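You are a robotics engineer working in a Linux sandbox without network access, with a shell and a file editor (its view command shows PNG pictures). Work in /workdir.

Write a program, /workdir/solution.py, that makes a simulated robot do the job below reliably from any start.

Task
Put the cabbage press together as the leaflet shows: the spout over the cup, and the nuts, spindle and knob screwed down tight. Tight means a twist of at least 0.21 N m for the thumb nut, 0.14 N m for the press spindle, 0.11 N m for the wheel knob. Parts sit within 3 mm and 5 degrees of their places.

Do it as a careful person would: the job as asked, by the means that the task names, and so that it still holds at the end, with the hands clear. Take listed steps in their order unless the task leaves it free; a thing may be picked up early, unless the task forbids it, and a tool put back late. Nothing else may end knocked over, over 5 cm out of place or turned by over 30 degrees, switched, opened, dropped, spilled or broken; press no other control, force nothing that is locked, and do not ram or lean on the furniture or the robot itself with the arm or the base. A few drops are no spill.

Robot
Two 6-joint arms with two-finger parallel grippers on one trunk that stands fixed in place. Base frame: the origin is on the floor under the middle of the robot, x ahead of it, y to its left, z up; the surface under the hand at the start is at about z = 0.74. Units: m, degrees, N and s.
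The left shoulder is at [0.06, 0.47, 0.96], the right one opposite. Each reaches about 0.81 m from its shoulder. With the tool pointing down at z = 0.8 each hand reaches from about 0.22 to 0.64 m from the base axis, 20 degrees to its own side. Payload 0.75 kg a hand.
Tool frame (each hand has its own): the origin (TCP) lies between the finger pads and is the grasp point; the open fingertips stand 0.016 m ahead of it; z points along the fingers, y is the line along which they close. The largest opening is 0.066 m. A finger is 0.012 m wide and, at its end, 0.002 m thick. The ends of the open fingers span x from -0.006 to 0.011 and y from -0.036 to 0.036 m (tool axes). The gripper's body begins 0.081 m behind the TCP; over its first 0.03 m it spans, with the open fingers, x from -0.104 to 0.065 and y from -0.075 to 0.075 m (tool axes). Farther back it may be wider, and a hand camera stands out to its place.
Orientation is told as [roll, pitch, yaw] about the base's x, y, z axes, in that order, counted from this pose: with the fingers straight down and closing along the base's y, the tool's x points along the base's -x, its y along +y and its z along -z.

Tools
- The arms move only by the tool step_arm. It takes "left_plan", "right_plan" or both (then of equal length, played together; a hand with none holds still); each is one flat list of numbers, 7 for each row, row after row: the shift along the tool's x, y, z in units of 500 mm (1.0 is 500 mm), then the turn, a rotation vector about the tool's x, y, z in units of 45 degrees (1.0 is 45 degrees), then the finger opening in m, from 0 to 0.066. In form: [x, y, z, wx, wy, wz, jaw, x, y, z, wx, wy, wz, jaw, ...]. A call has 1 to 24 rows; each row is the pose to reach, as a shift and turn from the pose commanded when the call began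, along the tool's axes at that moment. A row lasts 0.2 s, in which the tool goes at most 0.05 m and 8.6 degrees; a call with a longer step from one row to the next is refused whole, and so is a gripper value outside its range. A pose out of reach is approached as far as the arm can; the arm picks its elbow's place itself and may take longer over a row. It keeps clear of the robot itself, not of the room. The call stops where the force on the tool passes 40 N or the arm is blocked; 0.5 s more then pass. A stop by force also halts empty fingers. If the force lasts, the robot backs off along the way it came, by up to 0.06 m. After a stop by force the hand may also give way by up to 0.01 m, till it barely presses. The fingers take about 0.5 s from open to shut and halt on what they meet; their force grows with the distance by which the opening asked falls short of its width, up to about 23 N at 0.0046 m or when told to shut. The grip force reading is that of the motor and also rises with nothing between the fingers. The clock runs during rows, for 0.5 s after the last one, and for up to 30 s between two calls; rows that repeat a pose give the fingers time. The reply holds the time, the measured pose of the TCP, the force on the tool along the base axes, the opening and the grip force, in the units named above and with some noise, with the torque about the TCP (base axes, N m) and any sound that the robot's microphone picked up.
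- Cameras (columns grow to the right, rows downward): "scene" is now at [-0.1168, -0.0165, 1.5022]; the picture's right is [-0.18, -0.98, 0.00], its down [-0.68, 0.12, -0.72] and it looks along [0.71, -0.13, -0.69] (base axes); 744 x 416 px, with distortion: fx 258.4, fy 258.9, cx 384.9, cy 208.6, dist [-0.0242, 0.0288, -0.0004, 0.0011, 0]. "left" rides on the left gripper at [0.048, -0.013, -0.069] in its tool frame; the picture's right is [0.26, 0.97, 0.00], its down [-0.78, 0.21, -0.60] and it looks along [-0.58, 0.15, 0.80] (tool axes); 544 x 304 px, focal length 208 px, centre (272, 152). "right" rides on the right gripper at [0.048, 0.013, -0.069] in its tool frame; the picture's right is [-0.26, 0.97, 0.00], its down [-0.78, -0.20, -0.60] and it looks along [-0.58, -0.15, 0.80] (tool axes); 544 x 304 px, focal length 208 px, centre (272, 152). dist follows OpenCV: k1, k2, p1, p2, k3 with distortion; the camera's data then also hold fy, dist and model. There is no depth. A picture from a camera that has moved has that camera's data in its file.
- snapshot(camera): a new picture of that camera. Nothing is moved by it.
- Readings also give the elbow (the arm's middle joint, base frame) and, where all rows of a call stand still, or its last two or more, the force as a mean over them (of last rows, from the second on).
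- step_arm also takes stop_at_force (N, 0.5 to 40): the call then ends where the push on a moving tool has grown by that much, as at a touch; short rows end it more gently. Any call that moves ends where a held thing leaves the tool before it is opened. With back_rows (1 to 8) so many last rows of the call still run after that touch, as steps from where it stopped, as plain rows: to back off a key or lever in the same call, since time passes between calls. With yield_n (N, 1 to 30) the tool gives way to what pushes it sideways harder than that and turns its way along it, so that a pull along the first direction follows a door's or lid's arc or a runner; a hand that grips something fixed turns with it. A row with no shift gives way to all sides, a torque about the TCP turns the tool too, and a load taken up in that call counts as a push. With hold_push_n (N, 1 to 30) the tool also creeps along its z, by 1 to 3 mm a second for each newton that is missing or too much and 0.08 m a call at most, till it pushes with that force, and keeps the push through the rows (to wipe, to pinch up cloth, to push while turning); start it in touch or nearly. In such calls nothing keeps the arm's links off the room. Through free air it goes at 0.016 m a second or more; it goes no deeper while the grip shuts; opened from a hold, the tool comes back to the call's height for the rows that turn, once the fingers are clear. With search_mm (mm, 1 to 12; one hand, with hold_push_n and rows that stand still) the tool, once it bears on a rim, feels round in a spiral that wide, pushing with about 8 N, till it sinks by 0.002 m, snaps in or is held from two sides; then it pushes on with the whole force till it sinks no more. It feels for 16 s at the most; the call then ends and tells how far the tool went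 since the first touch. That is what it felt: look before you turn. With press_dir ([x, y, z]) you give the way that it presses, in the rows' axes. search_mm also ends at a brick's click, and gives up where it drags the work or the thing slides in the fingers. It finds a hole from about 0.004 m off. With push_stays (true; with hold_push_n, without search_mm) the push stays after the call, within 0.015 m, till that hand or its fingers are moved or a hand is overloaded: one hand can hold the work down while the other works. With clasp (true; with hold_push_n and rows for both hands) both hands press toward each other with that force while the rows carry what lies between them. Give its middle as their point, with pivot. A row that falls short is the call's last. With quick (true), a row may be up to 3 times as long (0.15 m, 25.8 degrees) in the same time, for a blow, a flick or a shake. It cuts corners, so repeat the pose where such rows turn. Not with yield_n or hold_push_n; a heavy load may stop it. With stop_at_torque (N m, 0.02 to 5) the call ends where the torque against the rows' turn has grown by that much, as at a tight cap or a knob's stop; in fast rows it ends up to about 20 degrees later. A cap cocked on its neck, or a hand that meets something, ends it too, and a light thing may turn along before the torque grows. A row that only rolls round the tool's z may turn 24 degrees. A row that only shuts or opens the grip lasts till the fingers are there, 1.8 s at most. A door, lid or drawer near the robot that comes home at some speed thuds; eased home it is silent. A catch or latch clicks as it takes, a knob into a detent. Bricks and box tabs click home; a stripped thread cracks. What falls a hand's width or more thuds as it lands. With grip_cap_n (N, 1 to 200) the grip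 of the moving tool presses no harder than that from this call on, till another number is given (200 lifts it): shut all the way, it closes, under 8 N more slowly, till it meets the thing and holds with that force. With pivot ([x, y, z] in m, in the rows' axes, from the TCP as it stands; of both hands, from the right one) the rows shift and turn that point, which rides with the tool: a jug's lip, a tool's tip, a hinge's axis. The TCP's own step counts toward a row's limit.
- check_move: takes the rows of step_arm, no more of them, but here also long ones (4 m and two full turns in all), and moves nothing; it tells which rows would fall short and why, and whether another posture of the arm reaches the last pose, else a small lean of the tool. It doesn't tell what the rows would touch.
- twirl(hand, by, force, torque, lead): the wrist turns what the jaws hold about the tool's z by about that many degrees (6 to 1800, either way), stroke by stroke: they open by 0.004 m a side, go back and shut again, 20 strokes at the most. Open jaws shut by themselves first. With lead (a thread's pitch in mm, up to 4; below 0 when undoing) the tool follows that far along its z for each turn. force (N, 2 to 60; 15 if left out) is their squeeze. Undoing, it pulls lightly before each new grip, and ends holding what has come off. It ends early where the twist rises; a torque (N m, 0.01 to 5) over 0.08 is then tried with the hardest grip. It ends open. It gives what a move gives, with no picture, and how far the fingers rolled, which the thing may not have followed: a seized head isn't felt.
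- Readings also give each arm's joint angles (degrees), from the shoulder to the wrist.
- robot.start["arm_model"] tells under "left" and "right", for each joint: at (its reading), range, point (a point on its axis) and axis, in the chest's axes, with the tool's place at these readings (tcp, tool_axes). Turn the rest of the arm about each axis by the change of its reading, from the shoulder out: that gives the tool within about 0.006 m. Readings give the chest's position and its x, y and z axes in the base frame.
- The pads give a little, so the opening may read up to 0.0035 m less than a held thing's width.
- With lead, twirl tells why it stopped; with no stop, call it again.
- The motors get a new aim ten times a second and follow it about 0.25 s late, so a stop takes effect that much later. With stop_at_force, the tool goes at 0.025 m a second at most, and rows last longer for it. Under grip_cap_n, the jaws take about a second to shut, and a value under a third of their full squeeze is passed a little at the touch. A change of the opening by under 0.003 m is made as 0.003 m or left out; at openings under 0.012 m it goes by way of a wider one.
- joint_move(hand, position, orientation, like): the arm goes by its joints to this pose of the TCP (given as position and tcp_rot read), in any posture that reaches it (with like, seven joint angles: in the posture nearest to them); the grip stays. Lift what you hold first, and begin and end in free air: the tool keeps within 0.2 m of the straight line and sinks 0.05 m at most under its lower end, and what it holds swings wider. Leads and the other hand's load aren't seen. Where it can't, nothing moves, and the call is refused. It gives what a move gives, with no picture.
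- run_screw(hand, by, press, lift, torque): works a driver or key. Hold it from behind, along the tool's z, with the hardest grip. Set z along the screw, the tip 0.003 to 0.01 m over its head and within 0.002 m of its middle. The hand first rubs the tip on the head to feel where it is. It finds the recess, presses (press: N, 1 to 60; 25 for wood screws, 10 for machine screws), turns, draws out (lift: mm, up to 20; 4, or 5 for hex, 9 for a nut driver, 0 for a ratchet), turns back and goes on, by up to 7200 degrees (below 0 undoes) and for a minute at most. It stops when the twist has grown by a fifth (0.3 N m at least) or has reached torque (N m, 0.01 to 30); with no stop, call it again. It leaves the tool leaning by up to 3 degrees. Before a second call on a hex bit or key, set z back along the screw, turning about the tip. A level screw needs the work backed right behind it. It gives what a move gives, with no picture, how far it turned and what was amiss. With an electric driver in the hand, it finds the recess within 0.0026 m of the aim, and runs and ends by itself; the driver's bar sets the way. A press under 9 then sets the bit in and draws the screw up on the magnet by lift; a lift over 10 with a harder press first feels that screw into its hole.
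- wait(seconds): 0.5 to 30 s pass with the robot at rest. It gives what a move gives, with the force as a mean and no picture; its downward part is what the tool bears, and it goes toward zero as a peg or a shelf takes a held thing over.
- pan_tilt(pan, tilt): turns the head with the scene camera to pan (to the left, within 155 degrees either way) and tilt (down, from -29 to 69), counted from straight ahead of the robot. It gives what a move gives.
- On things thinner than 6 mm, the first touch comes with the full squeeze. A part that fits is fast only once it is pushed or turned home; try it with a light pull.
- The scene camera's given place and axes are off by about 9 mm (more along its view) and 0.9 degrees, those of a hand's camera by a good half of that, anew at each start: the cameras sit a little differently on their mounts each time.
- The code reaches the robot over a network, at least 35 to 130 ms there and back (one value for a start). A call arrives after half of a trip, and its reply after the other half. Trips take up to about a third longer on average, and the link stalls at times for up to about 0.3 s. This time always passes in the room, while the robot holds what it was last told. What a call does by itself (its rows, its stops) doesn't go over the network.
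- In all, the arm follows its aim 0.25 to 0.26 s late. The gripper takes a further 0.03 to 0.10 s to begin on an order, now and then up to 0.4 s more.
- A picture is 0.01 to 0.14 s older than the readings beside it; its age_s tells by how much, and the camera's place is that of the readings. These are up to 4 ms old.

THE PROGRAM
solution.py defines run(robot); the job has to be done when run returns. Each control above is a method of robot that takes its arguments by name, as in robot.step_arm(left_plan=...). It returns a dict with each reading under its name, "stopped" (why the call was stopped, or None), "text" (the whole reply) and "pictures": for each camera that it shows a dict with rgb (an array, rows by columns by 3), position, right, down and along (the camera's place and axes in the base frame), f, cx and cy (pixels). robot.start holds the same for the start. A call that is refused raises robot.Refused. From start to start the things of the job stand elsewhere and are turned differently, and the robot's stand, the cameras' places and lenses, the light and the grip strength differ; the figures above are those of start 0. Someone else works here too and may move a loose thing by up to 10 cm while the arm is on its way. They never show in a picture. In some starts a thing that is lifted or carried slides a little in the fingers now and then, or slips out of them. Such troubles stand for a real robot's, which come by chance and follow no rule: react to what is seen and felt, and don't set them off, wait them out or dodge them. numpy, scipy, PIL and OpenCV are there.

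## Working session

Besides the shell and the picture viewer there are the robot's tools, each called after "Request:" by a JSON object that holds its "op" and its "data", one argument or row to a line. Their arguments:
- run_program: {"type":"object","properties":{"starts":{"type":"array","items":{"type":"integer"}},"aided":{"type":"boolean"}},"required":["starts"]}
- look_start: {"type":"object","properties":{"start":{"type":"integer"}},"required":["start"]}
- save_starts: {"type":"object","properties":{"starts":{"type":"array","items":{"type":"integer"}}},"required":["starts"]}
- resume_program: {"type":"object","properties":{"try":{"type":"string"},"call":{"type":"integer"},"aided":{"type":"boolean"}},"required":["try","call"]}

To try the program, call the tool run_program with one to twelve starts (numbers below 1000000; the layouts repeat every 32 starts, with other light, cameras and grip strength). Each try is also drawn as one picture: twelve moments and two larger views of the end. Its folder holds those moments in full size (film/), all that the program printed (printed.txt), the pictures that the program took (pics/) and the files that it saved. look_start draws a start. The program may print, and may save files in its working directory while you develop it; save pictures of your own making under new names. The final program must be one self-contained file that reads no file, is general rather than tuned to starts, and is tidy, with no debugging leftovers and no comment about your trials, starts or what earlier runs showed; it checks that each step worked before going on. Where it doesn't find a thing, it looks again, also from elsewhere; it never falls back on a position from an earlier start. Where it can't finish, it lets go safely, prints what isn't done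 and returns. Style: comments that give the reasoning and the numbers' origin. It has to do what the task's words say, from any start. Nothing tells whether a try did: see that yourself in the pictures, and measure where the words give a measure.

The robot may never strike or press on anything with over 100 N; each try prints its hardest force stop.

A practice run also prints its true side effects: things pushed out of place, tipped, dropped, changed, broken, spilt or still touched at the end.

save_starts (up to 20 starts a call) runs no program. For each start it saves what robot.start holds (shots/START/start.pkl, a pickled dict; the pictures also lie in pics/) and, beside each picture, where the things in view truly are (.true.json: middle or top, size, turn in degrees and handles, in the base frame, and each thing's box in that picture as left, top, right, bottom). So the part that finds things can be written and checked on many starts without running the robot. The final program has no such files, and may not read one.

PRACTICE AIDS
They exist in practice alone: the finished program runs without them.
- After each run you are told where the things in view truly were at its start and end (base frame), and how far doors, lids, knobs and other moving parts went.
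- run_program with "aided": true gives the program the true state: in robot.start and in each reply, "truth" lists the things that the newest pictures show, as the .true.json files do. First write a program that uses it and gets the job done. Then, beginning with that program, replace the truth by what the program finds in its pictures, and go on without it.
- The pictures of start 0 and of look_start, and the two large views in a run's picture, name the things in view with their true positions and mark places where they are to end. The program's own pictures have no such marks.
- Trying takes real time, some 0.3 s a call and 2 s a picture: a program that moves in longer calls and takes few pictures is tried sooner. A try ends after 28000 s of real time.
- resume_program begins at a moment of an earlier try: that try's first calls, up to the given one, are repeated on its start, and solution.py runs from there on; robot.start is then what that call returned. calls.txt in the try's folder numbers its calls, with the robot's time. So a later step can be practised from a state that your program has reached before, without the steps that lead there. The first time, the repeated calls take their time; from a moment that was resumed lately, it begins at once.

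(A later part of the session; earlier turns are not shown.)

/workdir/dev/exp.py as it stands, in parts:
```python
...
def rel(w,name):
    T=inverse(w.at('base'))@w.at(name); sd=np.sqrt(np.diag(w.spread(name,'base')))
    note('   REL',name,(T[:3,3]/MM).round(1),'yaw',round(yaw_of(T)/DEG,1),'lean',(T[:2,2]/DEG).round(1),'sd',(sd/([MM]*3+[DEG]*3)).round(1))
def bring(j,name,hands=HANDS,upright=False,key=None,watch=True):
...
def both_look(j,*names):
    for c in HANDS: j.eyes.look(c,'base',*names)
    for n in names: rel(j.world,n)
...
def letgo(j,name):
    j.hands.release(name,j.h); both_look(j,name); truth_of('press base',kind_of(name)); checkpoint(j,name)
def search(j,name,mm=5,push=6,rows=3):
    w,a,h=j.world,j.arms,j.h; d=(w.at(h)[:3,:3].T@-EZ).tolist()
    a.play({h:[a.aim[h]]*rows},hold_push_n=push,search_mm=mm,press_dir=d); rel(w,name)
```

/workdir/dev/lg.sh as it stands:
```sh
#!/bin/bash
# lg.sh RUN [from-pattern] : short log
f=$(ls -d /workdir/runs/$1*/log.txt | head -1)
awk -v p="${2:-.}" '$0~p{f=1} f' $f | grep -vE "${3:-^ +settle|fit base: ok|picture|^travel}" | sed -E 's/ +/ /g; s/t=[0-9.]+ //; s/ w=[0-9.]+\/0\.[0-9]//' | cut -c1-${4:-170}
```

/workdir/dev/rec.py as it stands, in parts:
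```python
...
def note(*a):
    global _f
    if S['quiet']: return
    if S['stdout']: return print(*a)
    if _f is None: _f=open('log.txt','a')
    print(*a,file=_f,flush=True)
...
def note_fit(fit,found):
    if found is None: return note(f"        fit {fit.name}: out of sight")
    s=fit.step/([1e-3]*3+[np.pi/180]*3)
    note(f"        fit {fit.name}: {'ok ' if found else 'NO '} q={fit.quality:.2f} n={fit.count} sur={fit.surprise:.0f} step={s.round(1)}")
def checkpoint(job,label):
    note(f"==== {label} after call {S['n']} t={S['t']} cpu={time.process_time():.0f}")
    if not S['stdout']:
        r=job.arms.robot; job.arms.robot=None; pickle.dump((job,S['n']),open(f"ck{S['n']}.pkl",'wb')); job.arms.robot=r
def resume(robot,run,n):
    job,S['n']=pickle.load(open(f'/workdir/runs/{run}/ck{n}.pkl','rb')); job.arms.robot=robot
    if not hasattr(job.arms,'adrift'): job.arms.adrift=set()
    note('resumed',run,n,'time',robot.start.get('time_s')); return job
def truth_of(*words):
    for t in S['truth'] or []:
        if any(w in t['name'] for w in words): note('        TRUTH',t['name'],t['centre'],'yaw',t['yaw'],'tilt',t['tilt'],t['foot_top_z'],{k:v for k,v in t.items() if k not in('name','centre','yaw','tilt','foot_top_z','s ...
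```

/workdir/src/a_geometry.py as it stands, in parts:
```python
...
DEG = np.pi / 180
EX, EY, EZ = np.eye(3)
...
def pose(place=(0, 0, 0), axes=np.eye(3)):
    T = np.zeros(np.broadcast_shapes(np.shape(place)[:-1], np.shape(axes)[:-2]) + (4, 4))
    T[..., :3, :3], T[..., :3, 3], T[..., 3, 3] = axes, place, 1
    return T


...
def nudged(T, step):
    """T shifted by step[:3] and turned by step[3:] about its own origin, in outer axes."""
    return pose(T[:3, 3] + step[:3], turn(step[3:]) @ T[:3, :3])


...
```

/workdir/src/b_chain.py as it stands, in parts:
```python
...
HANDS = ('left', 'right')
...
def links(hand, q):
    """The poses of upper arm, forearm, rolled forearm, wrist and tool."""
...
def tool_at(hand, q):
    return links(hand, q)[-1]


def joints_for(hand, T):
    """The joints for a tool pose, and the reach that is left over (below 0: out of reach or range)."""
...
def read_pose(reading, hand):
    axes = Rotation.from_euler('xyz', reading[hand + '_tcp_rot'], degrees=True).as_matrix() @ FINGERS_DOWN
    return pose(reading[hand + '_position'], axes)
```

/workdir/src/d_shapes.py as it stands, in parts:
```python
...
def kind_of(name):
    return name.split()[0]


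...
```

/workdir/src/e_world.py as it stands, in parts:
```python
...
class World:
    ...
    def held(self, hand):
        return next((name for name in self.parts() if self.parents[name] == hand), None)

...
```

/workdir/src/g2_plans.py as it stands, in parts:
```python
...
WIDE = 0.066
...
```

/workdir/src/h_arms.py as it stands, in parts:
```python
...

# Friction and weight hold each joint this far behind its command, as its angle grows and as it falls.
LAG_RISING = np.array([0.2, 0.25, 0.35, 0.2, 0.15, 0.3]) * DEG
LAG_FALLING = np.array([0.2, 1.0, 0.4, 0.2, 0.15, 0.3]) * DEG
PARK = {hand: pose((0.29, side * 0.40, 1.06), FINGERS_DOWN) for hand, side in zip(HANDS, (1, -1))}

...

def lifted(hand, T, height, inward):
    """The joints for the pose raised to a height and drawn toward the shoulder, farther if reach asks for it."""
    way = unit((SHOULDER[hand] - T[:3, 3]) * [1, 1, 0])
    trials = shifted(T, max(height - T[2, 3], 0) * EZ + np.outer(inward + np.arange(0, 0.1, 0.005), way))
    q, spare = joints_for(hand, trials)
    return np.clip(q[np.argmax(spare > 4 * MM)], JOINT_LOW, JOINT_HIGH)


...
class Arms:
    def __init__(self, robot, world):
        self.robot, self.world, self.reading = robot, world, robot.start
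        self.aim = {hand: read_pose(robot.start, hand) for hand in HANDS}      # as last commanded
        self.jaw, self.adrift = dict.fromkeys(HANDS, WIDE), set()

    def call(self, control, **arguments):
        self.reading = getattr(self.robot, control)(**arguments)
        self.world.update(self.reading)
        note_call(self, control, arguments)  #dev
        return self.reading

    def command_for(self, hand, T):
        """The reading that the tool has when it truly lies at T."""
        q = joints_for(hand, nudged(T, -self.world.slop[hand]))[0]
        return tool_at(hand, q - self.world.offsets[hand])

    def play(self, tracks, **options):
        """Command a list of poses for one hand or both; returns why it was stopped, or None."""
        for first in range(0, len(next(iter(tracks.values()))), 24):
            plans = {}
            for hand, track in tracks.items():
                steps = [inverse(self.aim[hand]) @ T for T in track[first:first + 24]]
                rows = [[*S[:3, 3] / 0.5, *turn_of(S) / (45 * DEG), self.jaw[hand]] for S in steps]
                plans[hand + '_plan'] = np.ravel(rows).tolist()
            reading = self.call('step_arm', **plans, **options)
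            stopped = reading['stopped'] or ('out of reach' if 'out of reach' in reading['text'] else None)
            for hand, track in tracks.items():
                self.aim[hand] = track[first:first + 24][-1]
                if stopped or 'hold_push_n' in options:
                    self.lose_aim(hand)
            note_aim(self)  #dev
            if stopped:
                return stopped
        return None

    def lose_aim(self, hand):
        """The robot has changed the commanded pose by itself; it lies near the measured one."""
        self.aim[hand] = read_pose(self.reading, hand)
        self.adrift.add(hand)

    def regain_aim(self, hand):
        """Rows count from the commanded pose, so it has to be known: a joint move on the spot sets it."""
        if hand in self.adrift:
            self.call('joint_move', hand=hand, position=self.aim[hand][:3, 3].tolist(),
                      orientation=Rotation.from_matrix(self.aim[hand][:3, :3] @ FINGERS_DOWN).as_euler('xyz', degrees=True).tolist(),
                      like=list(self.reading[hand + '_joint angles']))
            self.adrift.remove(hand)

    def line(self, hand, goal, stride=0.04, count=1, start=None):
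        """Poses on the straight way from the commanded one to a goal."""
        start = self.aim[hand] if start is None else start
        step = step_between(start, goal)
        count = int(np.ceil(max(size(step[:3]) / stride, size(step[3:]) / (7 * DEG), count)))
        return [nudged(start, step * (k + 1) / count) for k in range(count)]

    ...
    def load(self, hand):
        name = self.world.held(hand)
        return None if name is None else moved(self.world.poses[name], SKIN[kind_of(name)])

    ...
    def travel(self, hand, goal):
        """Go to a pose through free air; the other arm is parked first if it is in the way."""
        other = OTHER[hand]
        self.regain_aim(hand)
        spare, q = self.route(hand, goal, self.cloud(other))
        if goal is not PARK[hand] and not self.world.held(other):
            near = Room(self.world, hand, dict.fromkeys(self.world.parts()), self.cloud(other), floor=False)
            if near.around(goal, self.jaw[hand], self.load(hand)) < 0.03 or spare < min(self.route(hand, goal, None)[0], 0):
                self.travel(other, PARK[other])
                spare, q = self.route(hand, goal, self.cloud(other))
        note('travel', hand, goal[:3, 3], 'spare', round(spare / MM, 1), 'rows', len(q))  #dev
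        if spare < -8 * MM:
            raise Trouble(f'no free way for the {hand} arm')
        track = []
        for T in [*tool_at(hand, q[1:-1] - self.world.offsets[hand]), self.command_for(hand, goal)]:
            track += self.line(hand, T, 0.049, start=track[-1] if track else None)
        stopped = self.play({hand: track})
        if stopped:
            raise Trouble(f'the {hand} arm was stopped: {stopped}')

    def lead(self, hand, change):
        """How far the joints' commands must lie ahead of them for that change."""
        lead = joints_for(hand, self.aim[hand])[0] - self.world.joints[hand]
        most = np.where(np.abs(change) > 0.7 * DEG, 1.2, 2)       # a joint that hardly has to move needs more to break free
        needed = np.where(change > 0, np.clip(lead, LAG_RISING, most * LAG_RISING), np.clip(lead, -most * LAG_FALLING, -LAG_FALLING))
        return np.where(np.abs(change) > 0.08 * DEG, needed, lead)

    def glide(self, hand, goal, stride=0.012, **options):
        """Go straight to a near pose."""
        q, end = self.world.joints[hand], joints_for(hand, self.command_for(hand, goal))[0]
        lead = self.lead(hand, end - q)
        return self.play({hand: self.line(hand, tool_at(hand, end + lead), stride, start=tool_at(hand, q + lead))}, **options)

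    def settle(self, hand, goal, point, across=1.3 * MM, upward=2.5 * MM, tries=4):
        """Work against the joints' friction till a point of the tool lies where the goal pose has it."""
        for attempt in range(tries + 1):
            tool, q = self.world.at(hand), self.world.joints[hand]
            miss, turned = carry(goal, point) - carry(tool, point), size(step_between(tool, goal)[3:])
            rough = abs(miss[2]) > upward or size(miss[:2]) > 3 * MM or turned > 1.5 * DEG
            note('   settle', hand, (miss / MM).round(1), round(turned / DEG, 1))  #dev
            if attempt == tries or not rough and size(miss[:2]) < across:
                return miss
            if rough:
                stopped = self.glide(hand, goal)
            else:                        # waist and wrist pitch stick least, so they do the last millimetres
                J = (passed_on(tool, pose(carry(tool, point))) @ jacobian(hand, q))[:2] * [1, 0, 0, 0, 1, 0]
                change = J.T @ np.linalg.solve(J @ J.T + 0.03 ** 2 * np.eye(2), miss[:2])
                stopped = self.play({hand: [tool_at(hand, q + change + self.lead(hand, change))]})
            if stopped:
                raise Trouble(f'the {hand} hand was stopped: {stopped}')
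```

```bash
cd /workdir; cat > dev/sag.py <<'E'
import sys,glob; sys.path[:0]=['/workdir/dev','/workdir/src']
from rec import *
from b_chain import *
def feats(q):
    up,fore,rolled,bent,tool=links('left',q); ax=up[:3,1]; ax5=rolled[:3,1]; ax4=fore[:3,2]
    hand=tool[:3,2]; t=lambda v,a: np.cross(v,-EZ)@a
    e=fore[:3,3]-up[:3,3]; f=rolled[:3,3]-fore[:3,3]
    return [[],[t(e,ax),t(f,ax),t(hand,ax)*.1],[t(f,ax),t(hand,ax)*.1],[t(hand,ax4)*.1],[t(hand,ax5)*.1],[t(tool[:3,0],hand)*.1]]
for d in sorted(glob.glob('/workdir/runs/027*')):
  D=pickle.load(open(d+'/D.pkl','rb'))
  for hand in HANDS:
    print(d[-7:],hand)
    for k in range(6):
      o=''
      for kind in('long','short'):
        X=[];y=[]
        for kd,h,q0,q1,c0,c1 in D:
            if h==hand and kd==kind and abs(q1-q0)[k]>(3 if kind=='long' else .3)*DEG: X.append([*feats(q1)[k],1,np.sign(q1-q0)[k]]); y.append((c1-q1)[k]/DEG)
        X=np.array(X);y=np.array(y)
        if len(y)<6: continue
        b=np.linalg.lstsq(X,y,rcond=None)[0]; o+=f'   {kind} n={len(y)} b={b.round(2)} rms={np.std(y-X@b):.2f}'
      print(' ',k,o)
E
python dev/sag.py
```

```text
start12 left
  0    long n=25 b=[-0.02  0.26] rms=0.20   short n=32 b=[0.04 0.31] rms=0.13
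  1    long n=25 b=[-3.08 -3.92  1.52  0.53  0.6 ] rms=0.18   short n=49 b=[-2.39 -2.24 -1.78  0.04  0.51] rms=0.16
  2    long n=25 b=[-10.04  -5.1    2.53   0.47] rms=0.16   short n=59 b=[ 1.59  0.25 -1.05  0.46] rms=0.14
  3    long n=26 b=[-17.7   -0.01   0.1 ] rms=0.25   short n=37 b=[-3.87 -0.09  0.13] rms=0.14
  4    long n=23 b=[-0.44 -0.09  0.16] rms=0.19   short n=70 b=[-4.65  0.06  0.13] rms=0.17
  5    long n=26 b=[3.06 0.05 0.42] rms=0.35   short n=56 b=[0.86 0.02 0.26] rms=0.19
start12 right
  0    long n=24 b=[0.02 0.2 ] rms=0.18   short n=33 b=[-0.05  0.24] rms=0.13
  1    long n=21 b=[-2.33 -7.5  -1.78  1.61  0.54] rms=0.19   short n=45 b=[-1.13 -2.97  0.83  0.18  0.5 ] rms=0.16
  2    long n=23 b=[ 4.03  0.18 -1.83  0.66] rms=0.16   short n=52 b=[-0.38 -0.22 -0.5   0.58] rms=0.18
  3    long n=21 b=[-11.02   0.     0.07] rms=0.30   short n=34 b=[-5.15  0.05  0.2 ] rms=0.27
  4    long n=24 b=[-5.83  0.1   0.15] rms=0.17   short n=70 b=[-2.4   0.03  0.11] rms=0.21
  5    long n=25 b=[ 2.2  -0.06  0.35] rms=0.31   short n=49 b=[ 3.3  -0.02  0.36] rms=0.30
_start6 left
  0    long n=26 b=[0.04 0.37] rms=0.17   short n=32 b=[0.04 0.39] rms=0.11
  1    long n=25 b=[-4.9   0.02 -7.11 -0.25  0.64] rms=0.18   short n=49 b=[-3.12  3.33 -0.72 -1.53  0.47] rms=0.14
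  2    long n=25 b=[ 0.89  2.98 -0.96  0.56] rms=0.20   short n=59 b=[-4.26 -3.42  0.72  0.5 ] rms=0.15
  3    long n=26 b=[-8.38  0.05  0.22] rms=0.16   short n=36 b=[-1.43  0.08  0.17] rms=0.21
  4    long n=23 b=[-8.36  0.17  0.15] rms=0.24   short n=69 b=[-2.32  0.01  0.17] rms=0.15
  5    long n=26 b=[-1.17  0.04  0.47] rms=0.23   short n=52 b=[ 0.49 -0.06  0.35] rms=0.28
_start6 right
  0    long n=24 b=[0.   0.26] rms=0.18   short n=34 b=[0.02 0.29] rms=0.14
  1    long n=21 b=[ -1.62 -11.73  -1.92   2.78   0.58] rms=0.19   short n=46 b=[-0.77 -0.55  1.38 -0.58  0.49] rms=0.18
  2    long n=23 b=[-3.23 -3.1   0.41  0.55] rms=0.24   short n=58 b=[ 0.91  1.99 -0.93  0.48] rms=0.22
  3    long n=21 b=[-10.8    0.04   0.11] rms=0.22   short n=31 b=[-4.92  0.07  0.16] rms=0.23
  4    long n=24 b=[ 0.03 -0.01  0.22] rms=0.20   short n=69 b=[-5.83  0.12  0.14] rms=0.17
  5    long n=25 b=[ 2.49 -0.    0.45] rms=0.29   short n=46 b=[-1.68  0.01  0.35] rms=0.28
_start7 left
  0    long n=26 b=[0.03 0.26] rms=0.12   short n=33 b=[-0.02  0.25] rms=0.07
  1    long n=25 b=[-4.23 -1.95 -7.07  0.25  0.59] rms=0.11   short n=44 b=[-2.07  0.86 -0.56 -0.84  0.51] rms=0.13
  2    long n=25 b=[ 1.14  0.04 -0.92  0.55] rms=0.10   short n=59 b=[-4.56 -1.56  0.72  0.52] rms=0.12
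  3    long n=26 b=[-6.41 -0.04  0.16] rms=0.20   short n=35 b=[-4.06 -0.06  0.17] rms=0.20
  4    long n=24 b=[-5.09  0.07  0.12] rms=0.18   short n=69 b=[-2.71  0.04  0.15] rms=0.14
  5    long n=26 b=[4.87 0.03 0.4 ] rms=0.24   short n=52 b=[0.82 0.04 0.35] rms=0.22
_start7 right
  0    long n=24 b=[0.03 0.26] rms=0.11   short n=31 b=[0.01 0.29] rms=0.10
  1    long n=21 b=[-2.05 -6.91 -2.7   1.48  0.47] rms=0.13   short n=42 b=[-2.13 -3.42 -0.89  0.39  0.47] rms=0.12
  2    long n=23 b=[ 1.13  1.56 -1.01  0.51] rms=0.11   short n=54 b=[ 1.75 -1.04 -1.13  0.59] rms=0.12
  3    long n=21 b=[-12.3   -0.04   0.12] rms=0.19   short n=34 b=[-3.21  0.    0.27] rms=0.27
  4    long n=24 b=[-3.8   0.06  0.12] rms=0.14   short n=67 b=[-2.49  0.03  0.15] rms=0.14
  5    long n=25 b=[1.9  0.02 0.48] rms=0.23   short n=48 b=[ 3.4  -0.01  0.47] rms=0.33
```

```bash
cd /workdir; cat >> dev/sag.py <<'E'
print('pooled')
DD={d:pickle.load(open(d+'/D.pkl','rb')) for d in sorted(glob.glob('/workdir/runs/027*'))}
for k in range(6):
  for kind in('long','short'):
    X=[];y=[];g=[]
    for d,D in DD.items():
      for kd,h,q0,q1,c0,c1 in D:
        if kd==kind and abs(q1-q0)[k]>(3 if kind=='long' else .3)*DEG: X.append([*feats(q1)[k],np.sign(q1-q0)[k]]); y.append((c1-q1)[k]/DEG); g.append(d+h)
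    X=np.array(X);y=np.array(y);g=np.array(g); b=np.linalg.lstsq(X,y,rcond=None)[0]; r=y-X@b
    print(k,kind,b.round(2),'rms',r.std().round(2),'bias',np.array([r[g==u].mean() for u in sorted(set(g))]).round(2),'fric',np.array([(r*X[:,-1])[g==u].mean() for u in sorted(set(g))]).round(2))
E
python dev/sag.py | sed -n '/pooled/,$p'
```

```text
pooled
0 long [0.27] rms 0.17 bias [-0.02  0.03  0.04  0.    0.03  0.03] fric [-0.01 -0.07  0.1  -0.   -0.01 -0.02]
0 short [0.29] rms 0.13 bias [ 0.03 -0.03  0.    0.02 -0.    0.01] fric [ 0.   -0.04  0.08 -0.01 -0.04 -0.  ]
1 long [-2.93 -1.79 -2.13  0.55] rms 0.18 bias [ 0.02 -0.01  0.03 -0.04 -0.    0.  ] fric [ 0.01 -0.02  0.03  0.02  0.01 -0.06]
1 short [-2.02 -2.07 -1.14  0.49] rms 0.16 bias [-0.04  0.02  0.   -0.01  0.02  0.01] fric [ 0.    0.03 -0.05  0.02  0.01 -0.02]
2 long [-2.02 -0.66  0.55] rms 0.19 bias [ 0.06 -0.06 -0.   -0.01  0.02 -0.03] fric [-0.06  0.08  0.03 -0.02 -0.   -0.02]
2 short [-2.04 -1.    0.51] rms 0.17 bias [ 0.05 -0.    0.01  0.01 -0.03 -0.04] fric [-0.07  0.06 -0.02 -0.04  0.01  0.07]
3 long [-11.16   0.13] rms 0.24 bias [-0.05  0.    0.06  0.03 -0.02 -0.04] fric [ 0.08 -0.06  0.04 -0.02 -0.05  0.  ]
3 short [-3.83  0.18] rms 0.24 bias [-0.1   0.05  0.1   0.07 -0.06  0.  ] fric [-0.06  0.02 -0.01 -0.01 -0.02  0.09]
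4 long [-2.33  0.16] rms 0.2 bias [-0.05  0.02  0.04  0.04  0.01  0.03] fric [-0.01  0.02  0.02  0.03 -0.02 -0.03]
4 short [-2.09  0.15] rms 0.17 bias [-0.    0.02  0.01  0.04  0.02  0.03] fric [-0.01 -0.03  0.03  0.    0.01  0.  ]
5 long [2.22 0.43] rms 0.29 bias [ 0.05 -0.06  0.05 -0.    0.02  0.02] fric [-0.01 -0.08  0.07  0.01 -0.05  0.06]
5 short [1.27 0.35] rms 0.28 bias [ 0.03 -0.03 -0.05  0.02  0.04 -0.04] fric [-0.09  0.01  0.01 -0.01 -0.01  0.11]
```

```bash
cd /workdir; cp -r src bak/src_ctx4a; python - <<'E'
p='src/h_arms.py'; s=open(p).read()
a=s.index("# Friction and weight hold"); b=s.index("PARK =")
s=s[:a]+"""# Measured as command less reading over many moves: friction holds each joint this far behind,
FRICTION = np.array([0.28, 0.52, 0.53, 0.16, 0.15, 0.37]) * DEG
# and the arm's weight bends it by this much for each metre of its lever.
GIVE = np.array([0, 2.1, 2.05, 8, 4.4, 0]) * DEG
"""+s[b:]
s=s.replace('''def lifted(hand''','''def sag(hand, q):
    """How far the commands must lie off a posture to bear the weight, which acts about 5 cm beyond the wrist."""
    bent = links(hand, q[..., None, :] + 1e-4 * np.eye(7, 6, -1))[3]
    height = bent[..., 2, 3] + 0.05 * bent[..., 2, 2]
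    return GIVE * (height[..., 1:] - height[..., :1]) / 1e-4


def command(hand, q, lead=0):
    """The pose to command so that the joints read q, with their commands ahead of them by lead."""
    return tool_at(hand, q + sag(hand, q) + lead)


def lifted(hand''')
s=s.replace("""        self.aim = {hand: read_pose(robot.start, hand) for hand in HANDS}      # as last commanded
        self.jaw, self.adrift = dict.fromkeys(HANDS, WIDE), set()
""","""        self.aim = {hand: command(hand, world.joints[hand]) for hand in HANDS}   # as last commanded
        self.jaw, self.adrift = dict.fromkeys(HANDS, WIDE), set(HANDS)
""")
a=s.index("    def command_for"); b=s.index("    def play(")
s=s[:a]+'''    def reading_for(self, hand, T):
        """What the joints read when the tool truly lies at T."""
        return joints_for(hand, nudged(T, -self.world.slop[hand]))[0] - self.world.offsets[hand]

'''+s[b:]
s=s.replace("""                if stopped or 'hold_push_n' in options:
                    self.lose_aim(hand)
""","""                if stopped or 'hold_push_n' in options:
                    self.lose_aim(hand)
""")
a=s.index("    def lose_aim"); b=s.index("    def line(")
s=s[:a]+'''    def lose_aim(self, hand):
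        """The robot has changed the commanded pose by itself, so that it is only roughly known."""
        reset = 'the measured one' in self.reading['text']
        self.aim[hand] = read_pose(self.reading, hand) if reset else command(hand, self.world.joints[hand])
        self.adrift.add(hand)

    def regain_aim(self, hand):
        """Rows count from the commanded pose, so it has to be known: a joint move on the spot sets it."""
        if hand in self.adrift:
            self.aim[hand] = T = command(hand, self.world.joints[hand])
            self.call('joint_move', hand=hand, position=T[:3, 3].tolist(), like=list(self.reading[hand + '_joint angles']),
                      orientation=Rotation.from_matrix(T[:3, :3] @ FINGERS_DOWN).as_euler('xyz', degrees=True).tolist())
            self.adrift.remove(hand)

'''+s[b:]
s=s.replace("""        track = []
        for T in [*tool_at(hand, q[1:-1] - self.world.offsets[hand]), self.command_for(hand, goal)]:
""","""        q, track = np.vstack([q[:-1] - self.world.offsets[hand], self.reading_for(hand, goal)]), []
        for T in command(hand, q[1:], FRICTION * np.tanh(np.diff(q, axis=0) / (0.2 * DEG))):
""")
a=s.index("    def lead("); b=s.index("    def settle(")
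s=s[:a]+'''    def lead(self, hand, change):
        """How far the joints' commands must lie ahead of them for that change."""
        q = self.world.joints[hand]
        lead, way = joints_for(hand, self.aim[hand])[0] - sag(hand, q) - q, np.sign(change)
        most = np.where(np.abs(change) > 0.7 * DEG, 1.2, 2)       # a joint that hardly has to move needs more to break free
        return np.where(np.abs(change) > 0.08 * DEG, way * np.clip(way * lead, FRICTION, most * FRICTION), lead)

    def glide(self, hand, goal, stride=0.012, **options):
        """Go straight to a near pose."""
        q, end = self.world.joints[hand], self.reading_for(hand, goal)
        lead = self.lead(hand, end - q)
        track = self.line(hand, command(hand, end, lead), stride, start=command(hand, q, lead))
        return self.play({hand: self.line(hand, track[0], 0.049) + track[1:]}, **options)

'''+s[b:]
s=s.replace("[tool_at(hand, q + change + self.lead(hand, change))]","[command(hand, q + change, self.lead(hand, change))]")
open(p,'w').write(s)
E
cat > solution.py <<'E'
import sys; sys.path.insert(0,'/workdir/dev')
from exp import *
def run(robot):
    j=resume(robot,'025_start7',251); j.arms.adrift=set(HANDS)
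    name='beam'; bring(j,name); both_look(j,name); truth_of('beam','base'); checkpoint(j,'beam over')
    search(j,name); both_look(j,name); truth_of('beam','base'); checkpoint(j,'beam searched')
E
```

```text
(no output)
```

Request:
{"op": "resume_program", "data": {
  "try": "025_start7",
  "call": 251,
  "aided": true
}}

```text
start 7: the program crashed; ended at 403 s after 22 calls; force stops 0; side effects: cp beam is still touched; picture: runs/028_start7/film.png
truly, at the start (base frame, m): juice cup middle [0.356, 0.288, 0.753], turned 63.0 degrees; juice pan middle [0.335, 0.474, 0.755], turned -17.0 degrees; slatted press basket middle [0.497, 0.325, 0.771], turned 174.0 degrees; press plunger middle [0.276, -0.071, 0.772], turned -90.0 degrees; column sleeve middle [0.506, -0.073, 0.812], turned -83.0 degrees; column sleeve middle [0.513, -0.128, 0.812], turned -83.0 degrees; cross beam middle [0.367, -0.142, 0.748], turned -93.0 degrees; hand wheel middle [0.269, -0.186, 0.747], turned -107.0 degrees; thumb nut middle [0.559, 0.132, 0.747], turned 41.0 degrees; thumb nut middle [0.244, 0.024, 0.747], turned -93.0 degrees; press spindle middle [0.593, -0.195, 0.753], turned 23.0 degrees; wheel knob middle [0.266, 0.339, 0.751], turned 47.0 degrees; press base middle [0.419, 0.11, 0.823], turned -90.0 degrees; peg board middle [0.514, -0.133, 0.758], turned -83.0 degrees; press leaflet middle [0.706, 0.134, 0.873], turned -91.0 degrees; red dip pot middle [0.52, 0.57, 0.762], turned -90.0 degrees
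truly, at the end (base frame, m): juice cup middle [0.368, 0.11, 0.767], turned 45.0 degrees; juice pan middle [0.435, 0.11, 0.795], turned -90.0 degrees; slatted press basket middle [0.445, 0.11, 0.821], turned 91.0 degrees; press plunger middle [0.446, 0.108, 0.827], turned -60.0 degrees; column sleeve middle [0.445, 0.195, 0.814], turned -147.0 degrees; column sleeve middle [0.445, 0.026, 0.814], turned -45.0 degrees; cross beam middle [0.447, 0.111, 0.929], turned -90.0 degrees; hand wheel middle [0.269, -0.186, 0.747], turned -107.0 degrees; thumb nut middle [0.559, 0.132, 0.747], turned 41.0 degrees; thumb nut middle [0.244, 0.024, 0.747], turned -93.0 degrees; press spindle middle [0.593, -0.195, 0.753], turned 23.0 degrees; wheel knob middle [0.266, 0.339, 0.751], turned 47.0 degrees; press base middle [0.419, 0.11, 0.823], turned -90.0 degrees; press leaflet middle [0.706, 0.134, 0.873], turned -91.0 degrees; peg board middle [0.511, -0.132, 0.758], turned -82.0 degrees
Traceback (most recent call last):
  File "solution.py", line 5, in run
    name='beam'; bring(j,name); both_look(j,name); truth_of('beam','base'); checkpoint(j,'beam over')
                 ~~~~~^^^^^^^^
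  File "/workdir/dev/exp.py", line 40, in bring
    for c in HANDS if watch else [h]: e.look(c,'base',name)
                                      ~~~~~~^^^^^^^^^^^^^^^
  File "/workdir/src/i_eyes.py", line 56, in look
    return [name for name in names if self.fit(camera, picture, name)]
                                      ~~~~~~~~^^^^^^^^^^^^^^^^^^^^^^^
  File "/workdir/src/i_eyes.py", line 43, in fit
    note_fit(fit, False)  #dev
    ~~~~~~~~^^^^^^^^^^^^
  File "/workdir/dev/rec.py", line 33, in note_fit
    note(f"        fit {fit.name}: {'ok ' if found else 'NO '} q={fit.quality:.2f} n={fit.count} sur={fit.surprise:.0f} step={s.round(1)}")
                                                                                                      ^^^^^^^^^^^^
AttributeError: 'Fit' object has no attribute 'surprise'
```

```bash
cd /workdir; bash dev/lg.sh 028 . 'fit base: ok|picture|fit sleeve' 350
```

```text
resumed 025_start7 251 time 372.8
MOVE beam left 2.5614991905969093
 #252 joint_move L n=0 p=[415.5 98.9 983.5] F=[1.7, -3.0, 0.6] {'position': [0.411, 0.093, 0.989], 'like': [41.1, 12.3, 0.0, 97.9, 25.1, 39.4, 4.3], 'orientation': [-28.961, -25.524, -14.966]} 
 #253 joint_move R n=0 p=[435.8 8. 873.2] F=[0.6, 1.3, -0.2] {'position': [0.441, 0.004, 0.885], 'like': [52.5, 39.3, 0.0, 71.3, -5.7, 43.9, 13.4], 'orientation': [0.952, -27.717, 41.959]} 
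travel right [ 0.29 -0.4 1.06] spare 2.0 rows 18
 #254 R n=17 p=[ 289.9 -399.5 1060.1] F=[-5.9, -0.3, -4.8] 
travel left [ 0.374 -0.096 0.796] spare 2.0 rows 19
 #255 L n=24 p=[390.7 -68.4 914.8] F=[-8.2, 13.4, -0.8] 
 #256 L n=7 p=[373.6 -95.6 797.1] F=[0.0, -1.7, 3.6] 
 fit beam: ok q=0.62 n=96 sur=3 step=[ 1.3 -0.2 -0.2 -0.1 -0. 0.2]
 settle left [ 0.9 -6. -20.4] 0.4
 #258 L n=2 p=[ 373.4 -102.4 778.1] F=[-8.5, 13.4, 3.3] 
 settle left [ 0.3 0.7 -1.2] 0.2
 fit beam: ok q=0.63 n=100 sur=1 step=[ 0.3 -0.2 -0.2 -0.1 0. 0.1]
 settle left [ 0.3 -4.6 -20.8] 0.2
 #260 L n=2 p=[ 373.9 -107.3 758.7] F=[-8.6, 13.0, 3.7] 
 settle left [-0.4 0.4 -1.2] 0.5
 fit beam: ok q=0.58 n=107 sur=3 step=[ 0.4 -0.1 -0.5 -0.1 -0. 0.2]
 #262 L n=1 p=[ 373.6 -107.8 759.4] F=[-7.3, 13.2, 4.3] w=31.7/32.6 
 #263 L n=4 p=[ 369.6 -103.1 782. ] F=[8.7, -13.6, -10.1] w=31.7/33.3 
 fit beam: ok q=0.56 n=104 sur=1 step=[ 0.4 -0.2 -0.3 -0.3 -0.6 0.2]
 in hand [-1.8 -0.1 1.5 0.5 0. 0.4]
travel left [0.448 0.145 0.952] spare 2.0 rows 14
 #265 L n=13 p=[448.6 146.8 943.3] F=[11.2, -7.0, -3.0] w=31.7/32.9 
travel right [0.407 0.046 0.997] spare 20.0 rows 15
 #266 R n=14 p=[407. 46.4 997.2] F=[-7.6, -11.4, -2.8] 
 fit beam: ok q=0.54 n=106 sur=5 step=[-0.1 0.8 -0.6 1.3 -0.2 -0. ]
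 fit beam: ok q=0.75 n=153 sur=19 step=[-0.8 1. -3.3 1.3 0.5 -0.7]
 REL beam [ -0. 3.6 180.6] yaw -90.6 lean [ 0.9 -2.9] sd [0.5 0.4 0.5 0.3 0.4 0.2]
 in hand [-3.3 0.2 2.8 0.1 -2.4 0.5]
 settle left [ 0.3 -3.5 1.4] 3.1
 #269 L n=1 p=[447.5 146.6 935.6] F=[10.6, -7.1, -4.1] w=31.7/33.5 
 settle left [ 0.3 -2. 7.6] 0.9
 #270 L n=1 p=[446.9 146.1 939.9] F=[1.2, -0.9, -8.2] w=31.7/33.2 
 settle left [ 1. -1.4 3. ] 0.5
 #271 L n=1 p=[448.4 145.2 942.3] F=[-0.4, -0.3, -7.2] w=31.7/33.5 
 settle left [-0.6 -0.3 0.4] 0.2
 fit beam: ok q=0.53 n=105 sur=0 step=[ 0. 0.1 -0. -0.1 -0.1 0.2]
```

```bash
cd /workdir; python - <<'E'
p='dev/rec.py'; s=open(p).read()
s=s.replace("if found is None: return","if found is None or not fit.count: return")
open(p,'w').write(s)
p='src/h_arms.py'; s=open(p).read()
a=s.index("def sag("); b=s.index("def lifted(")
s=s[:a]+'''def sag(hand, q, load):
    """How far the commands must lie off a posture to bear the arm, whose weight acts about 5 cm beyond the wrist, and a load."""
    *_, bent, tool = links(hand, q[..., None, :] + 1e-4 * np.eye(7, 6, -1))
    height = bent[..., 2, 3] + 0.05 * bent[..., 2, 2] + load * tool[..., 2, 3]
    return GIVE * (height[..., 1:] - height[..., :1]) / 1e-4


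'''+s[b:]
s=s.replace("PARK = {","""# The heavier parts, in units of that weight.
WEIGHT = dict(beam=0.5, pan=0.3, sleeve=0.15, plunger=0.15, basket=0.15, wheel=0.15, spindle=0.1)
PARK = {""")
s=s.replace('''    def play(self''','''    def sag(self, hand, q):
        return sag(hand, q, WEIGHT.get(kind_of(self.world.held(hand) or 'nothing'), 0))

    def command(self, hand, q, lead=0):
        """The pose to command so that the joints read q, with their commands ahead of them by lead."""
        return tool_at(hand, q + self.sag(hand, q) + lead)

    def play(self''')
import re
s=re.sub(r"(?<![\w.])(?<!def )command\(hand",r"self.command(hand",s)
s=s.replace("[0] - sag(hand, q) - q","[0] - self.sag(hand, q) - q")
open(p,'w').write(s)
E
grep -n "command(" src/h_arms.py
```

```text
53:        self.aim = {hand: self.command(hand, world.joints[hand]) for hand in HANDS}   # as last commanded
69:    def command(self, hand, q, lead=0):
95:        self.aim[hand] = read_pose(self.reading, hand) if reset else self.command(hand, self.world.joints[hand])
101:            self.aim[hand] = T = self.command(hand, self.world.joints[hand])
158:        for T in self.command(hand, q[1:], FRICTION * np.tanh(np.diff(q, axis=0) / (0.2 * DEG))):
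175:        track = self.line(hand, self.command(hand, end, lead), stride, start=self.command(hand, q, lead))
192:                stopped = self.play({hand: [self.command(hand, q + change, self.lead(hand, change))]})
```

Request:
{"op": "resume_program", "data": {
  "try": "025_start7",
  "call": 251,
  "aided": true
}}

```text
start 7: the program ran to its end; ended at 416 s after 31 calls; force stops 0; side effects: cp beam is still touched; picture: runs/029_start7/film.png
truly, at the start (base frame, m): juice cup middle [0.356, 0.288, 0.753], turned 63.0 degrees; juice pan middle [0.335, 0.474, 0.755], turned -17.0 degrees; slatted press basket middle [0.497, 0.325, 0.771], turned 174.0 degrees; press plunger middle [0.276, -0.071, 0.772], turned -90.0 degrees; column sleeve middle [0.506, -0.073, 0.812], turned -83.0 degrees; column sleeve middle [0.513, -0.128, 0.812], turned -83.0 degrees; cross beam middle [0.367, -0.142, 0.748], turned -93.0 degrees; hand wheel middle [0.269, -0.186, 0.747], turned -107.0 degrees; thumb nut middle [0.559, 0.132, 0.747], turned 41.0 degrees; thumb nut middle [0.244, 0.024, 0.747], turned -93.0 degrees; press spindle middle [0.593, -0.195, 0.753], turned 23.0 degrees; wheel knob middle [0.266, 0.339, 0.751], turned 47.0 degrees; press base middle [0.419, 0.11, 0.823], turned -90.0 degrees; peg board middle [0.514, -0.133, 0.758], turned -83.0 degrees; press leaflet middle [0.706, 0.134, 0.873], turned -91.0 degrees; red dip pot middle [0.52, 0.57, 0.762], turned -90.0 degrees
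truly, at the end (base frame, m): juice cup middle [0.368, 0.11, 0.767], turned 45.0 degrees; juice pan middle [0.435, 0.11, 0.795], turned -90.0 degrees; slatted press basket middle [0.445, 0.11, 0.821], turned 91.0 degrees; press plunger middle [0.446, 0.108, 0.827], turned -60.0 degrees; column sleeve middle [0.445, 0.195, 0.814], turned -147.0 degrees; column sleeve middle [0.445, 0.026, 0.814], turned -45.0 degrees; cross beam middle [0.444, 0.111, 0.899], turned -90.0 degrees; hand wheel middle [0.269, -0.186, 0.747], turned -107.0 degrees; thumb nut middle [0.559, 0.132, 0.747], turned 41.0 degrees; thumb nut middle [0.244, 0.024, 0.747], turned -93.0 degrees; press spindle middle [0.593, -0.195, 0.753], turned 23.0 degrees; wheel knob middle [0.266, 0.339, 0.751], turned 47.0 degrees; press base middle [0.419, 0.11, 0.823], turned -90.0 degrees; press leaflet middle [0.706, 0.134, 0.873], turned -91.0 degrees; peg board middle [0.511, -0.132, 0.758], turned -82.0 degrees
```

```bash
cd /workdir; bash dev/lg.sh 029 '#262' 'fit base: ok|picture|fit sleeve' 350
```

```text
 #262 L n=1 p=[ 375. -107.8 759.2] F=[-3.8, 5.6, 2.4] 
 settle left [-1.5 0.8 -1.6] 0.7
 #263 L n=1 p=[ 374.9 -107.7 759. ] F=[-4.8, 8.2, 2.6] 
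 settle left [-1.4 0.8 -1.4] 0.7
 fit beam: ok q=0.59 n=106 sur=2 step=[ 0.3 -0.1 -0.4 -0.1 -0. 0.2]
 #265 L n=1 p=[ 374.3 -107. 759.2] F=[-8.0, 13.2, 2.9] w=31.7/33.4 
 #266 L n=4 p=[ 372.6 -104.8 791.3] F=[6.0, -11.2, -7.6] w=31.7/32.7 
 fit beam: ok q=0.55 n=104 sur=1 step=[ 0.7 0.2 -0.4 -0. -0.3 -0.1]
 in hand [-1.2 -0. 1.6 0.5 0. 0.6]
travel left [0.448 0.145 0.952] spare 4.5 rows 13
 #268 L n=12 p=[449.4 144.2 950.5] F=[11.6, -6.9, -2.3] w=31.7/32.5 
travel right [0.407 0.046 0.997] spare 14.7 rows 15
 #269 R n=14 p=[405.8 46.3 998.1] F=[-7.6, -10.5, -2.4] 
 fit beam: NO q=0.21 n=106 sur=0 step=[-0.1 0.1 -0. 0.1 -0.1 0.2]
 fit beam: ok q=0.52 n=106 sur=3 step=[-0.2 2.9 -4.6 6.2 0.5 0.3]
 fit beam: ok q=0.72 n=147 sur=16 step=[-0.4 0.7 -3.5 2.7 0.2 -0.7]
 REL beam [ 1.1 2.5 183.3] yaw -90.2 lean [ 0.4 -8.6] sd [0.5 0.4 0.5 0.4 0.5 0.3]
 in hand [-7. 0.3 6.5 0. -8.8 0.4]
 settle left [-0.8 -2.4 -1.3] 8.7
 #272 L n=2 p=[448.2 145.7 942.9] F=[9.0, -7.0, -4.5] w=31.7/33.3 
 settle left [-0.7 0.5 1.2] 0.4
 fit beam: ok q=0.54 n=104 sur=1 step=[ 0.2 -0. 0.1 -0.1 0. 0.2]
 fit base: out of sight
 fit beam: ok q=0.74 n=151 sur=14 step=[ 1.1 0.8 0.5 -0. 0.2 -0.2]
 REL beam [ 4.1 2. 181.4] yaw -88.3 lean [ 0. -0.] sd [1.2 1.1 0.5 0.3 0.4 0.5]
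 in hand [-7. 0.2 6.5 -0. -8.7 0.3]
 settle left [-3.9 -1.8 -8.5] 1.7
 #275 L n=1 p=[445.2 143.9 937.6] F=[0.1, 0.1, 0.7] w=31.7/33.1 
 settle left [ 0.8 0.3 -2.8] 0.2
 #276 L n=1 p=[444.9 143.3 934.6] F=[1.2, -0.2, 2.3] w=31.7/33.0 
 settle left [1.3 0.8 0.1] 0.4
 #277 L n=1 p=[445.7 144.4 933.4] F=[-2.7, -0.3, 1.2] w=31.7/33.1 
 settle left [ 0.3 -0.2 1.5] 0.1
 fit beam: ok q=0.53 n=103 sur=1 step=[ 0.1 -0. -0. -0.1 0. 0.2]
 fit base: out of sight
 fit beam: ok q=0.73 n=137 sur=3 step=[-0. -0. -0.4 0.4 0. -0.2]
 REL beam [ -2.5 -1.4 171.5] yaw -91.2 lean [0.1 0.1] sd [0.7 0.6 0.4 0.3 0.3 0.3]
 TRUTH cross beam [0.442, 0.109, 0.918] yaw -91.0 tilt 1 [0.908, 0.927] 
 TRUTH press base [0.419, 0.11, 0.823] yaw -90.0 tilt 0 [0.74, 0.907] 
==== beam over after call 279 cpu=4
 #280 L n=3 p=[446.8 147.1 913.8] F=[-0.1, -0.6, 0.4] w=31.7/32.8 {'hold_push_n': 6, 'search_mm': 5, 'press_dir': [-0.624, 0.002, 0.781]} STOP stopped in row 3 (left hand): it sank and bears again, or is held from two sides; the commanded pose is now the measured one the left tool went since the first touch: [-0.0007, 0.0033, -0.0161] | stopped in 
 REL beam [ -0.2 1. 152.6] yaw -89.9 lean [-0.8 1.1] sd [0.7 0.7 0.5 0.3 0.4 0.3]
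 fit beam: ok q=0.55 n=104 sur=1 step=[ 0.1 0. -0. 0. 0. 0.2]
 fit base: out of sight
 fit beam: ok q=0.76 n=124 sur=2 step=[-0.2 0.3 -0.3 0.1 0.1 -0.1]
 REL beam [ -0.6 0.9 152.5] yaw -90.0 lean [-0.8 1.1] sd [0.6 0.6 0.4 0.3 0.3 0.2]
 TRUTH cross beam [0.444, 0.111, 0.899] yaw -90.0 tilt 1 [0.891, 0.907] 
 TRUTH press base [0.419, 0.11, 0.823] yaw -90.0 tilt 0 [0.74, 0.907] 
==== beam searched after call 282 cpu=4
```

```bash
cd /workdir; cat >> dev/exp.py <<'E'
def push(j,name,force=6,rows=8):
    w,a,h=j.world,j.arms,j.h; d=(w.at(h)[:3,:3].T@-EZ).tolist()
    a.play({h:[a.aim[h]]*rows},hold_push_n=force,press_dir=d); rel(w,name)
def twirl(j,name,**k):
    w,a,h=j.world,j.arms,j.h; r=a.call('twirl',hand=h,**k); a.lose_aim(h); a.jaw[h]=w.opening[h]
    note('   TWIRL',{x:r[x] for x in r if x not in('text','pictures','truth') and not x.startswith(('right' if h=='left' else 'left','chest','head'))})
E
cat > solution.py <<'E'
import sys; sys.path.insert(0,'/workdir/dev')
from exp import *
def run(robot):
    j=resume(robot,'029_start7',282); w=j.world
    name='beam'; push(j,name); both_look(j,name); truth_of('beam'); search(j,name,3,8); both_look(j,name); truth_of('beam'); letgo(j,name)
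    for n in ('nut 1','nut 2'): note(n,w.at(n)[:3,3])
    name=min(('nut 1','nut 2'),key=lambda n:w.at(n)[0,3])
    bring(j,name,upright=True,key='nut 1'); both_look(j,name); truth_of('nut'); checkpoint(j,'nut over')
    search(j,name,3,4); both_look(j,name); truth_of('nut'); checkpoint(j,'nut on')
    twirl(j,name,by=360,force=15,lead=1.25); both_look(j,name); truth_of('nut')
E
```

```text
(no output)
```

Request:
{"op": "resume_program", "data": {
  "try": "029_start7",
  "call": 282,
  "aided": true
}}

```text
start 7: the program crashed; ended at 452 s after 20 calls; force stops 0; side effects: none; picture: runs/030_start7/film.png
truly, at the start (base frame, m): juice cup middle [0.356, 0.288, 0.753], turned 63.0 degrees; juice pan middle [0.335, 0.474, 0.755], turned -17.0 degrees; slatted press basket middle [0.497, 0.325, 0.771], turned 174.0 degrees; press plunger middle [0.276, -0.071, 0.772], turned -90.0 degrees; column sleeve middle [0.506, -0.073, 0.812], turned -83.0 degrees; column sleeve middle [0.513, -0.128, 0.812], turned -83.0 degrees; cross beam middle [0.367, -0.142, 0.748], turned -93.0 degrees; hand wheel middle [0.269, -0.186, 0.747], turned -107.0 degrees; thumb nut middle [0.559, 0.132, 0.747], turned 41.0 degrees; thumb nut middle [0.244, 0.024, 0.747], turned -93.0 degrees; press spindle middle [0.593, -0.195, 0.753], turned 23.0 degrees; wheel knob middle [0.266, 0.339, 0.751], turned 47.0 degrees; press base middle [0.419, 0.11, 0.823], turned -90.0 degrees; peg board middle [0.514, -0.133, 0.758], turned -83.0 degrees; press leaflet middle [0.706, 0.134, 0.873], turned -91.0 degrees; red dip pot middle [0.52, 0.57, 0.762], turned -90.0 degrees
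truly, at the end (base frame, m): juice cup middle [0.368, 0.11, 0.767], turned 45.0 degrees; juice pan middle [0.435, 0.11, 0.795], turned -90.0 degrees; slatted press basket middle [0.445, 0.11, 0.821], turned 91.0 degrees; press plunger middle [0.446, 0.108, 0.827], turned -60.0 degrees; column sleeve middle [0.445, 0.195, 0.814], turned -147.0 degrees; column sleeve middle [0.445, 0.025, 0.814], turned -45.0 degrees; cross beam middle [0.446, 0.11, 0.883], turned -90.0 degrees; hand wheel middle [0.269, -0.186, 0.747], turned -107.0 degrees; thumb nut middle [0.244, 0.024, 0.747], turned -93.0 degrees; press spindle middle [0.593, -0.195, 0.753], turned 23.0 degrees; wheel knob middle [0.266, 0.339, 0.751], turned 47.0 degrees; press base middle [0.419, 0.11, 0.823], turned -90.0 degrees; peg board middle [0.511, -0.132, 0.758], turned -82.0 degrees
Traceback (most recent call last):
  File "solution.py", line 8, in run
    bring(j,name,upright=True,key='nut 1'); both_look(j,name); truth_of('nut'); checkpoint(j,'nut over')
    ~~~~~^^^^^^^^^^^^^^^^^^^^^^^^^^^^^^^^^
  File "/workdir/dev/exp.py", line 35, in bring
    j.hands.take(name,h,m.grip,.04)
    ~~~~~~~~~~~~^^^^^^^^^^^^^^^^^^^
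  File "/workdir/src/j_skills.py", line 22, in take
    arms.settle(hand, backed_off(world.at(name) @ grip, distance), ORIGIN, across=1.5 * MM)
    ~~~~~~~~~~~^^^^^^^^^^^^^^^^^^^^^^^^^^^^^^^^^^^^^^^^^^^^^^^^^^^^^^^^^^^^^^^^^^^^^^^^^^^^
  File "/workdir/src/h_arms.py", line 194, in settle
    raise Trouble(f'the {hand} hand was stopped: {stopped}')
h_arms.Trouble: the left hand was stopped: out of reach
```

```bash
cd /workdir; bash dev/lg.sh 030 . 'fit base: ok|picture|fit sleeve' 650
```

```text
resumed 029_start7 282 time 417.8
 #283 L n=8 p=[447.7 147.2 903.9] F=[-0.9, 2.1, 4.9] w=31.7/32.9 {'hold_push_n': 6, 'press_dir': [-0.637, 0.018, 0.771]} 
 REL beam [ 0.2 -0.8 145.8] yaw -90.5 lean [-0.9 5.8] sd [0.6 0.6 0.5 0.3 0.3 0.3]
 fit beam: NO q=0.30 n=93 sur=2 step=[0. 0. 0.1 0.2 0.1 0.3]
 fit beam: ok q=0.57 n=92 sur=1 step=[ 0.1 0.9 2.6 -1. 0.3 0.4]
 fit base: out of sight
 fit beam: ok q=0.78 n=125 sur=2 step=[ 0.3 -0.4 0.5 0.1 0. 0.1]
 REL beam [ 0.5 -0.6 148.9] yaw -90.1 lean [-0.7 6.7] sd [0.5 0.5 0.4 0.3 0.4 0.3]
 TRUTH cross beam [0.445, 0.111, 0.896] yaw -90.0 tilt 7 [0.877, 0.916] 
 #286 L n=3 p=[448.6 145.2 893.5] F=[1.9, -1.8, 1.2] w=31.7/33.0 {'hold_push_n': 8, 'search_mm': 3, 'press_dir': [-0.698, 0.02, 0.716]} STOP stopped in row 3 (left hand): it sank and bears again, or is held from two sides; the commanded pose is now the measured one the left tool went since the first touch: [0.0007, -0.0016, -0.0105] | stopped in row 3 (left hand): it sank and bears again, or is held from two sides; the commanded pose is now the measured one
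 REL beam [ 1.2 -2.4 138.3] yaw -90.1 lean [-0.6 6.7] sd [0.5 0.5 0.5 0.3 0.4 0.3]
 fit beam: NO q=0.31 n=96 sur=0 step=[-0. 0.1 -0.1 -0. -0. 0.1]
 fit beam: ok q=0.61 n=83 sur=2 step=[ 0.1 0.3 -2.8 6.2 -0.1 0.4]
 fit beam: ok q=0.73 n=85 sur=0 step=[-0.1 0. -0.1 0.1 0.1 -0. ]
 REL beam [ 1. -2.1 135.4] yaw -89.9 lean [-0.7 0.5] sd [0.4 0.4 0.4 0.4 0.5 0.3]
 TRUTH cross beam [0.446, 0.109, 0.883] yaw -90.0 tilt 1 [0.875, 0.891] 
 #289 L n=1 p=[448. 146.1 892.9] F=[-2.8, 3.2, 0.1] 
 #290 L n=4 p=[449.8 159.2 938.2] F=[-0.1, -0.3, -5.4] 
 fit beam: ok q=0.72 n=97 sur=1 step=[-0. 1.1 0.4 0.6 -0.1 0. ]
 fit beam: ok q=0.80 n=122 sur=2 step=[-0.1 -0.1 -0.4 -0.2 1. -0.1]
 REL beam [ 0.7 -1.1 135.3] yaw -90.0 lean [0.1 0.1] sd [0.4 0.4 0.4 0.4 0.6 0.2]
 TRUTH cross beam [0.446, 0.11, 0.883] yaw -90.0 tilt 0 [0.875, 0.891] 
 TRUTH press base [0.419, 0.11, 0.823] yaw -90.0 tilt 0 [0.74, 0.907] 
==== beam after call 292 cpu=3
nut 1 [0.562 0.133 0.74 ]
nut 2 [0.249 0.023 0.74 ]
MOVE nut 2 left 0.4484795455090048
 #293 joint_move L n=0 p=[451.9 159.2 939. ] F=[3.7, -2.2, -0.2] {'position': [0.443, 0.154, 0.938], 'like': [25.8, 19.8, 0.0, 98.9, 48.2, 52.0, 84.3], 'orientation': [-5.359, 41.382, 83.839]} 
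travel right [ 0.29 -0.4 1.06] spare 20.0 rows 15
 #294 R n=14 p=[ 287.7 -400.7 1062.2] F=[5.1, 2.0, 2.9] 
travel left [0.249 0.023 0.799] spare 3.1 rows 25
 #295 L n=24 p=[325.6 64.9 900.7] F=[-7.2, 7.1, -0.1] 
 #296 L n=19 p=[250. 24.6 799.6] F=[0.3, -2.0, 2.7] 
 fit nut 2: ok q=0.67 n=81 sur=4 step=[-0. 1.6 -0.2 0.1 0. 0. ]
 settle left [ -1.4 0. -20.8] 0.2
 #298 L n=2 p=[248.1 24.8 778. ] F=[1.1, -0.8, 3.0] 
 settle left [ 0.6 -1.4 1. ] 0.1
 #299 L n=1 p=[248.2 24.4 776.1] F=[0.3, 4.0, 3.5] 
 settle left [ 0.6 -0.9 2.9] 0.1
 #300 L n=1 p=[247.9 22.6 779.5] F=[-0.7, 3.2, -3.0] 
 settle left [ 0.8 0.8 -0.5] 0.3
 fit nut 2: ok q=0.64 n=95 sur=1 step=[-0.3 0.3 -0.2 -0. -0.1 0. ]
 settle left [ 0.6 1.1 -20.7] 0.4
 #302 L n=2 p=[249.3 23.6 768.4] F=[1.9, -0.1, 3.5] left hand out of reach, approached as far as the arm can: row 2 (row 2: the arm would meet the robot's body; short by 0.009 m and 0.0 degrees)
```

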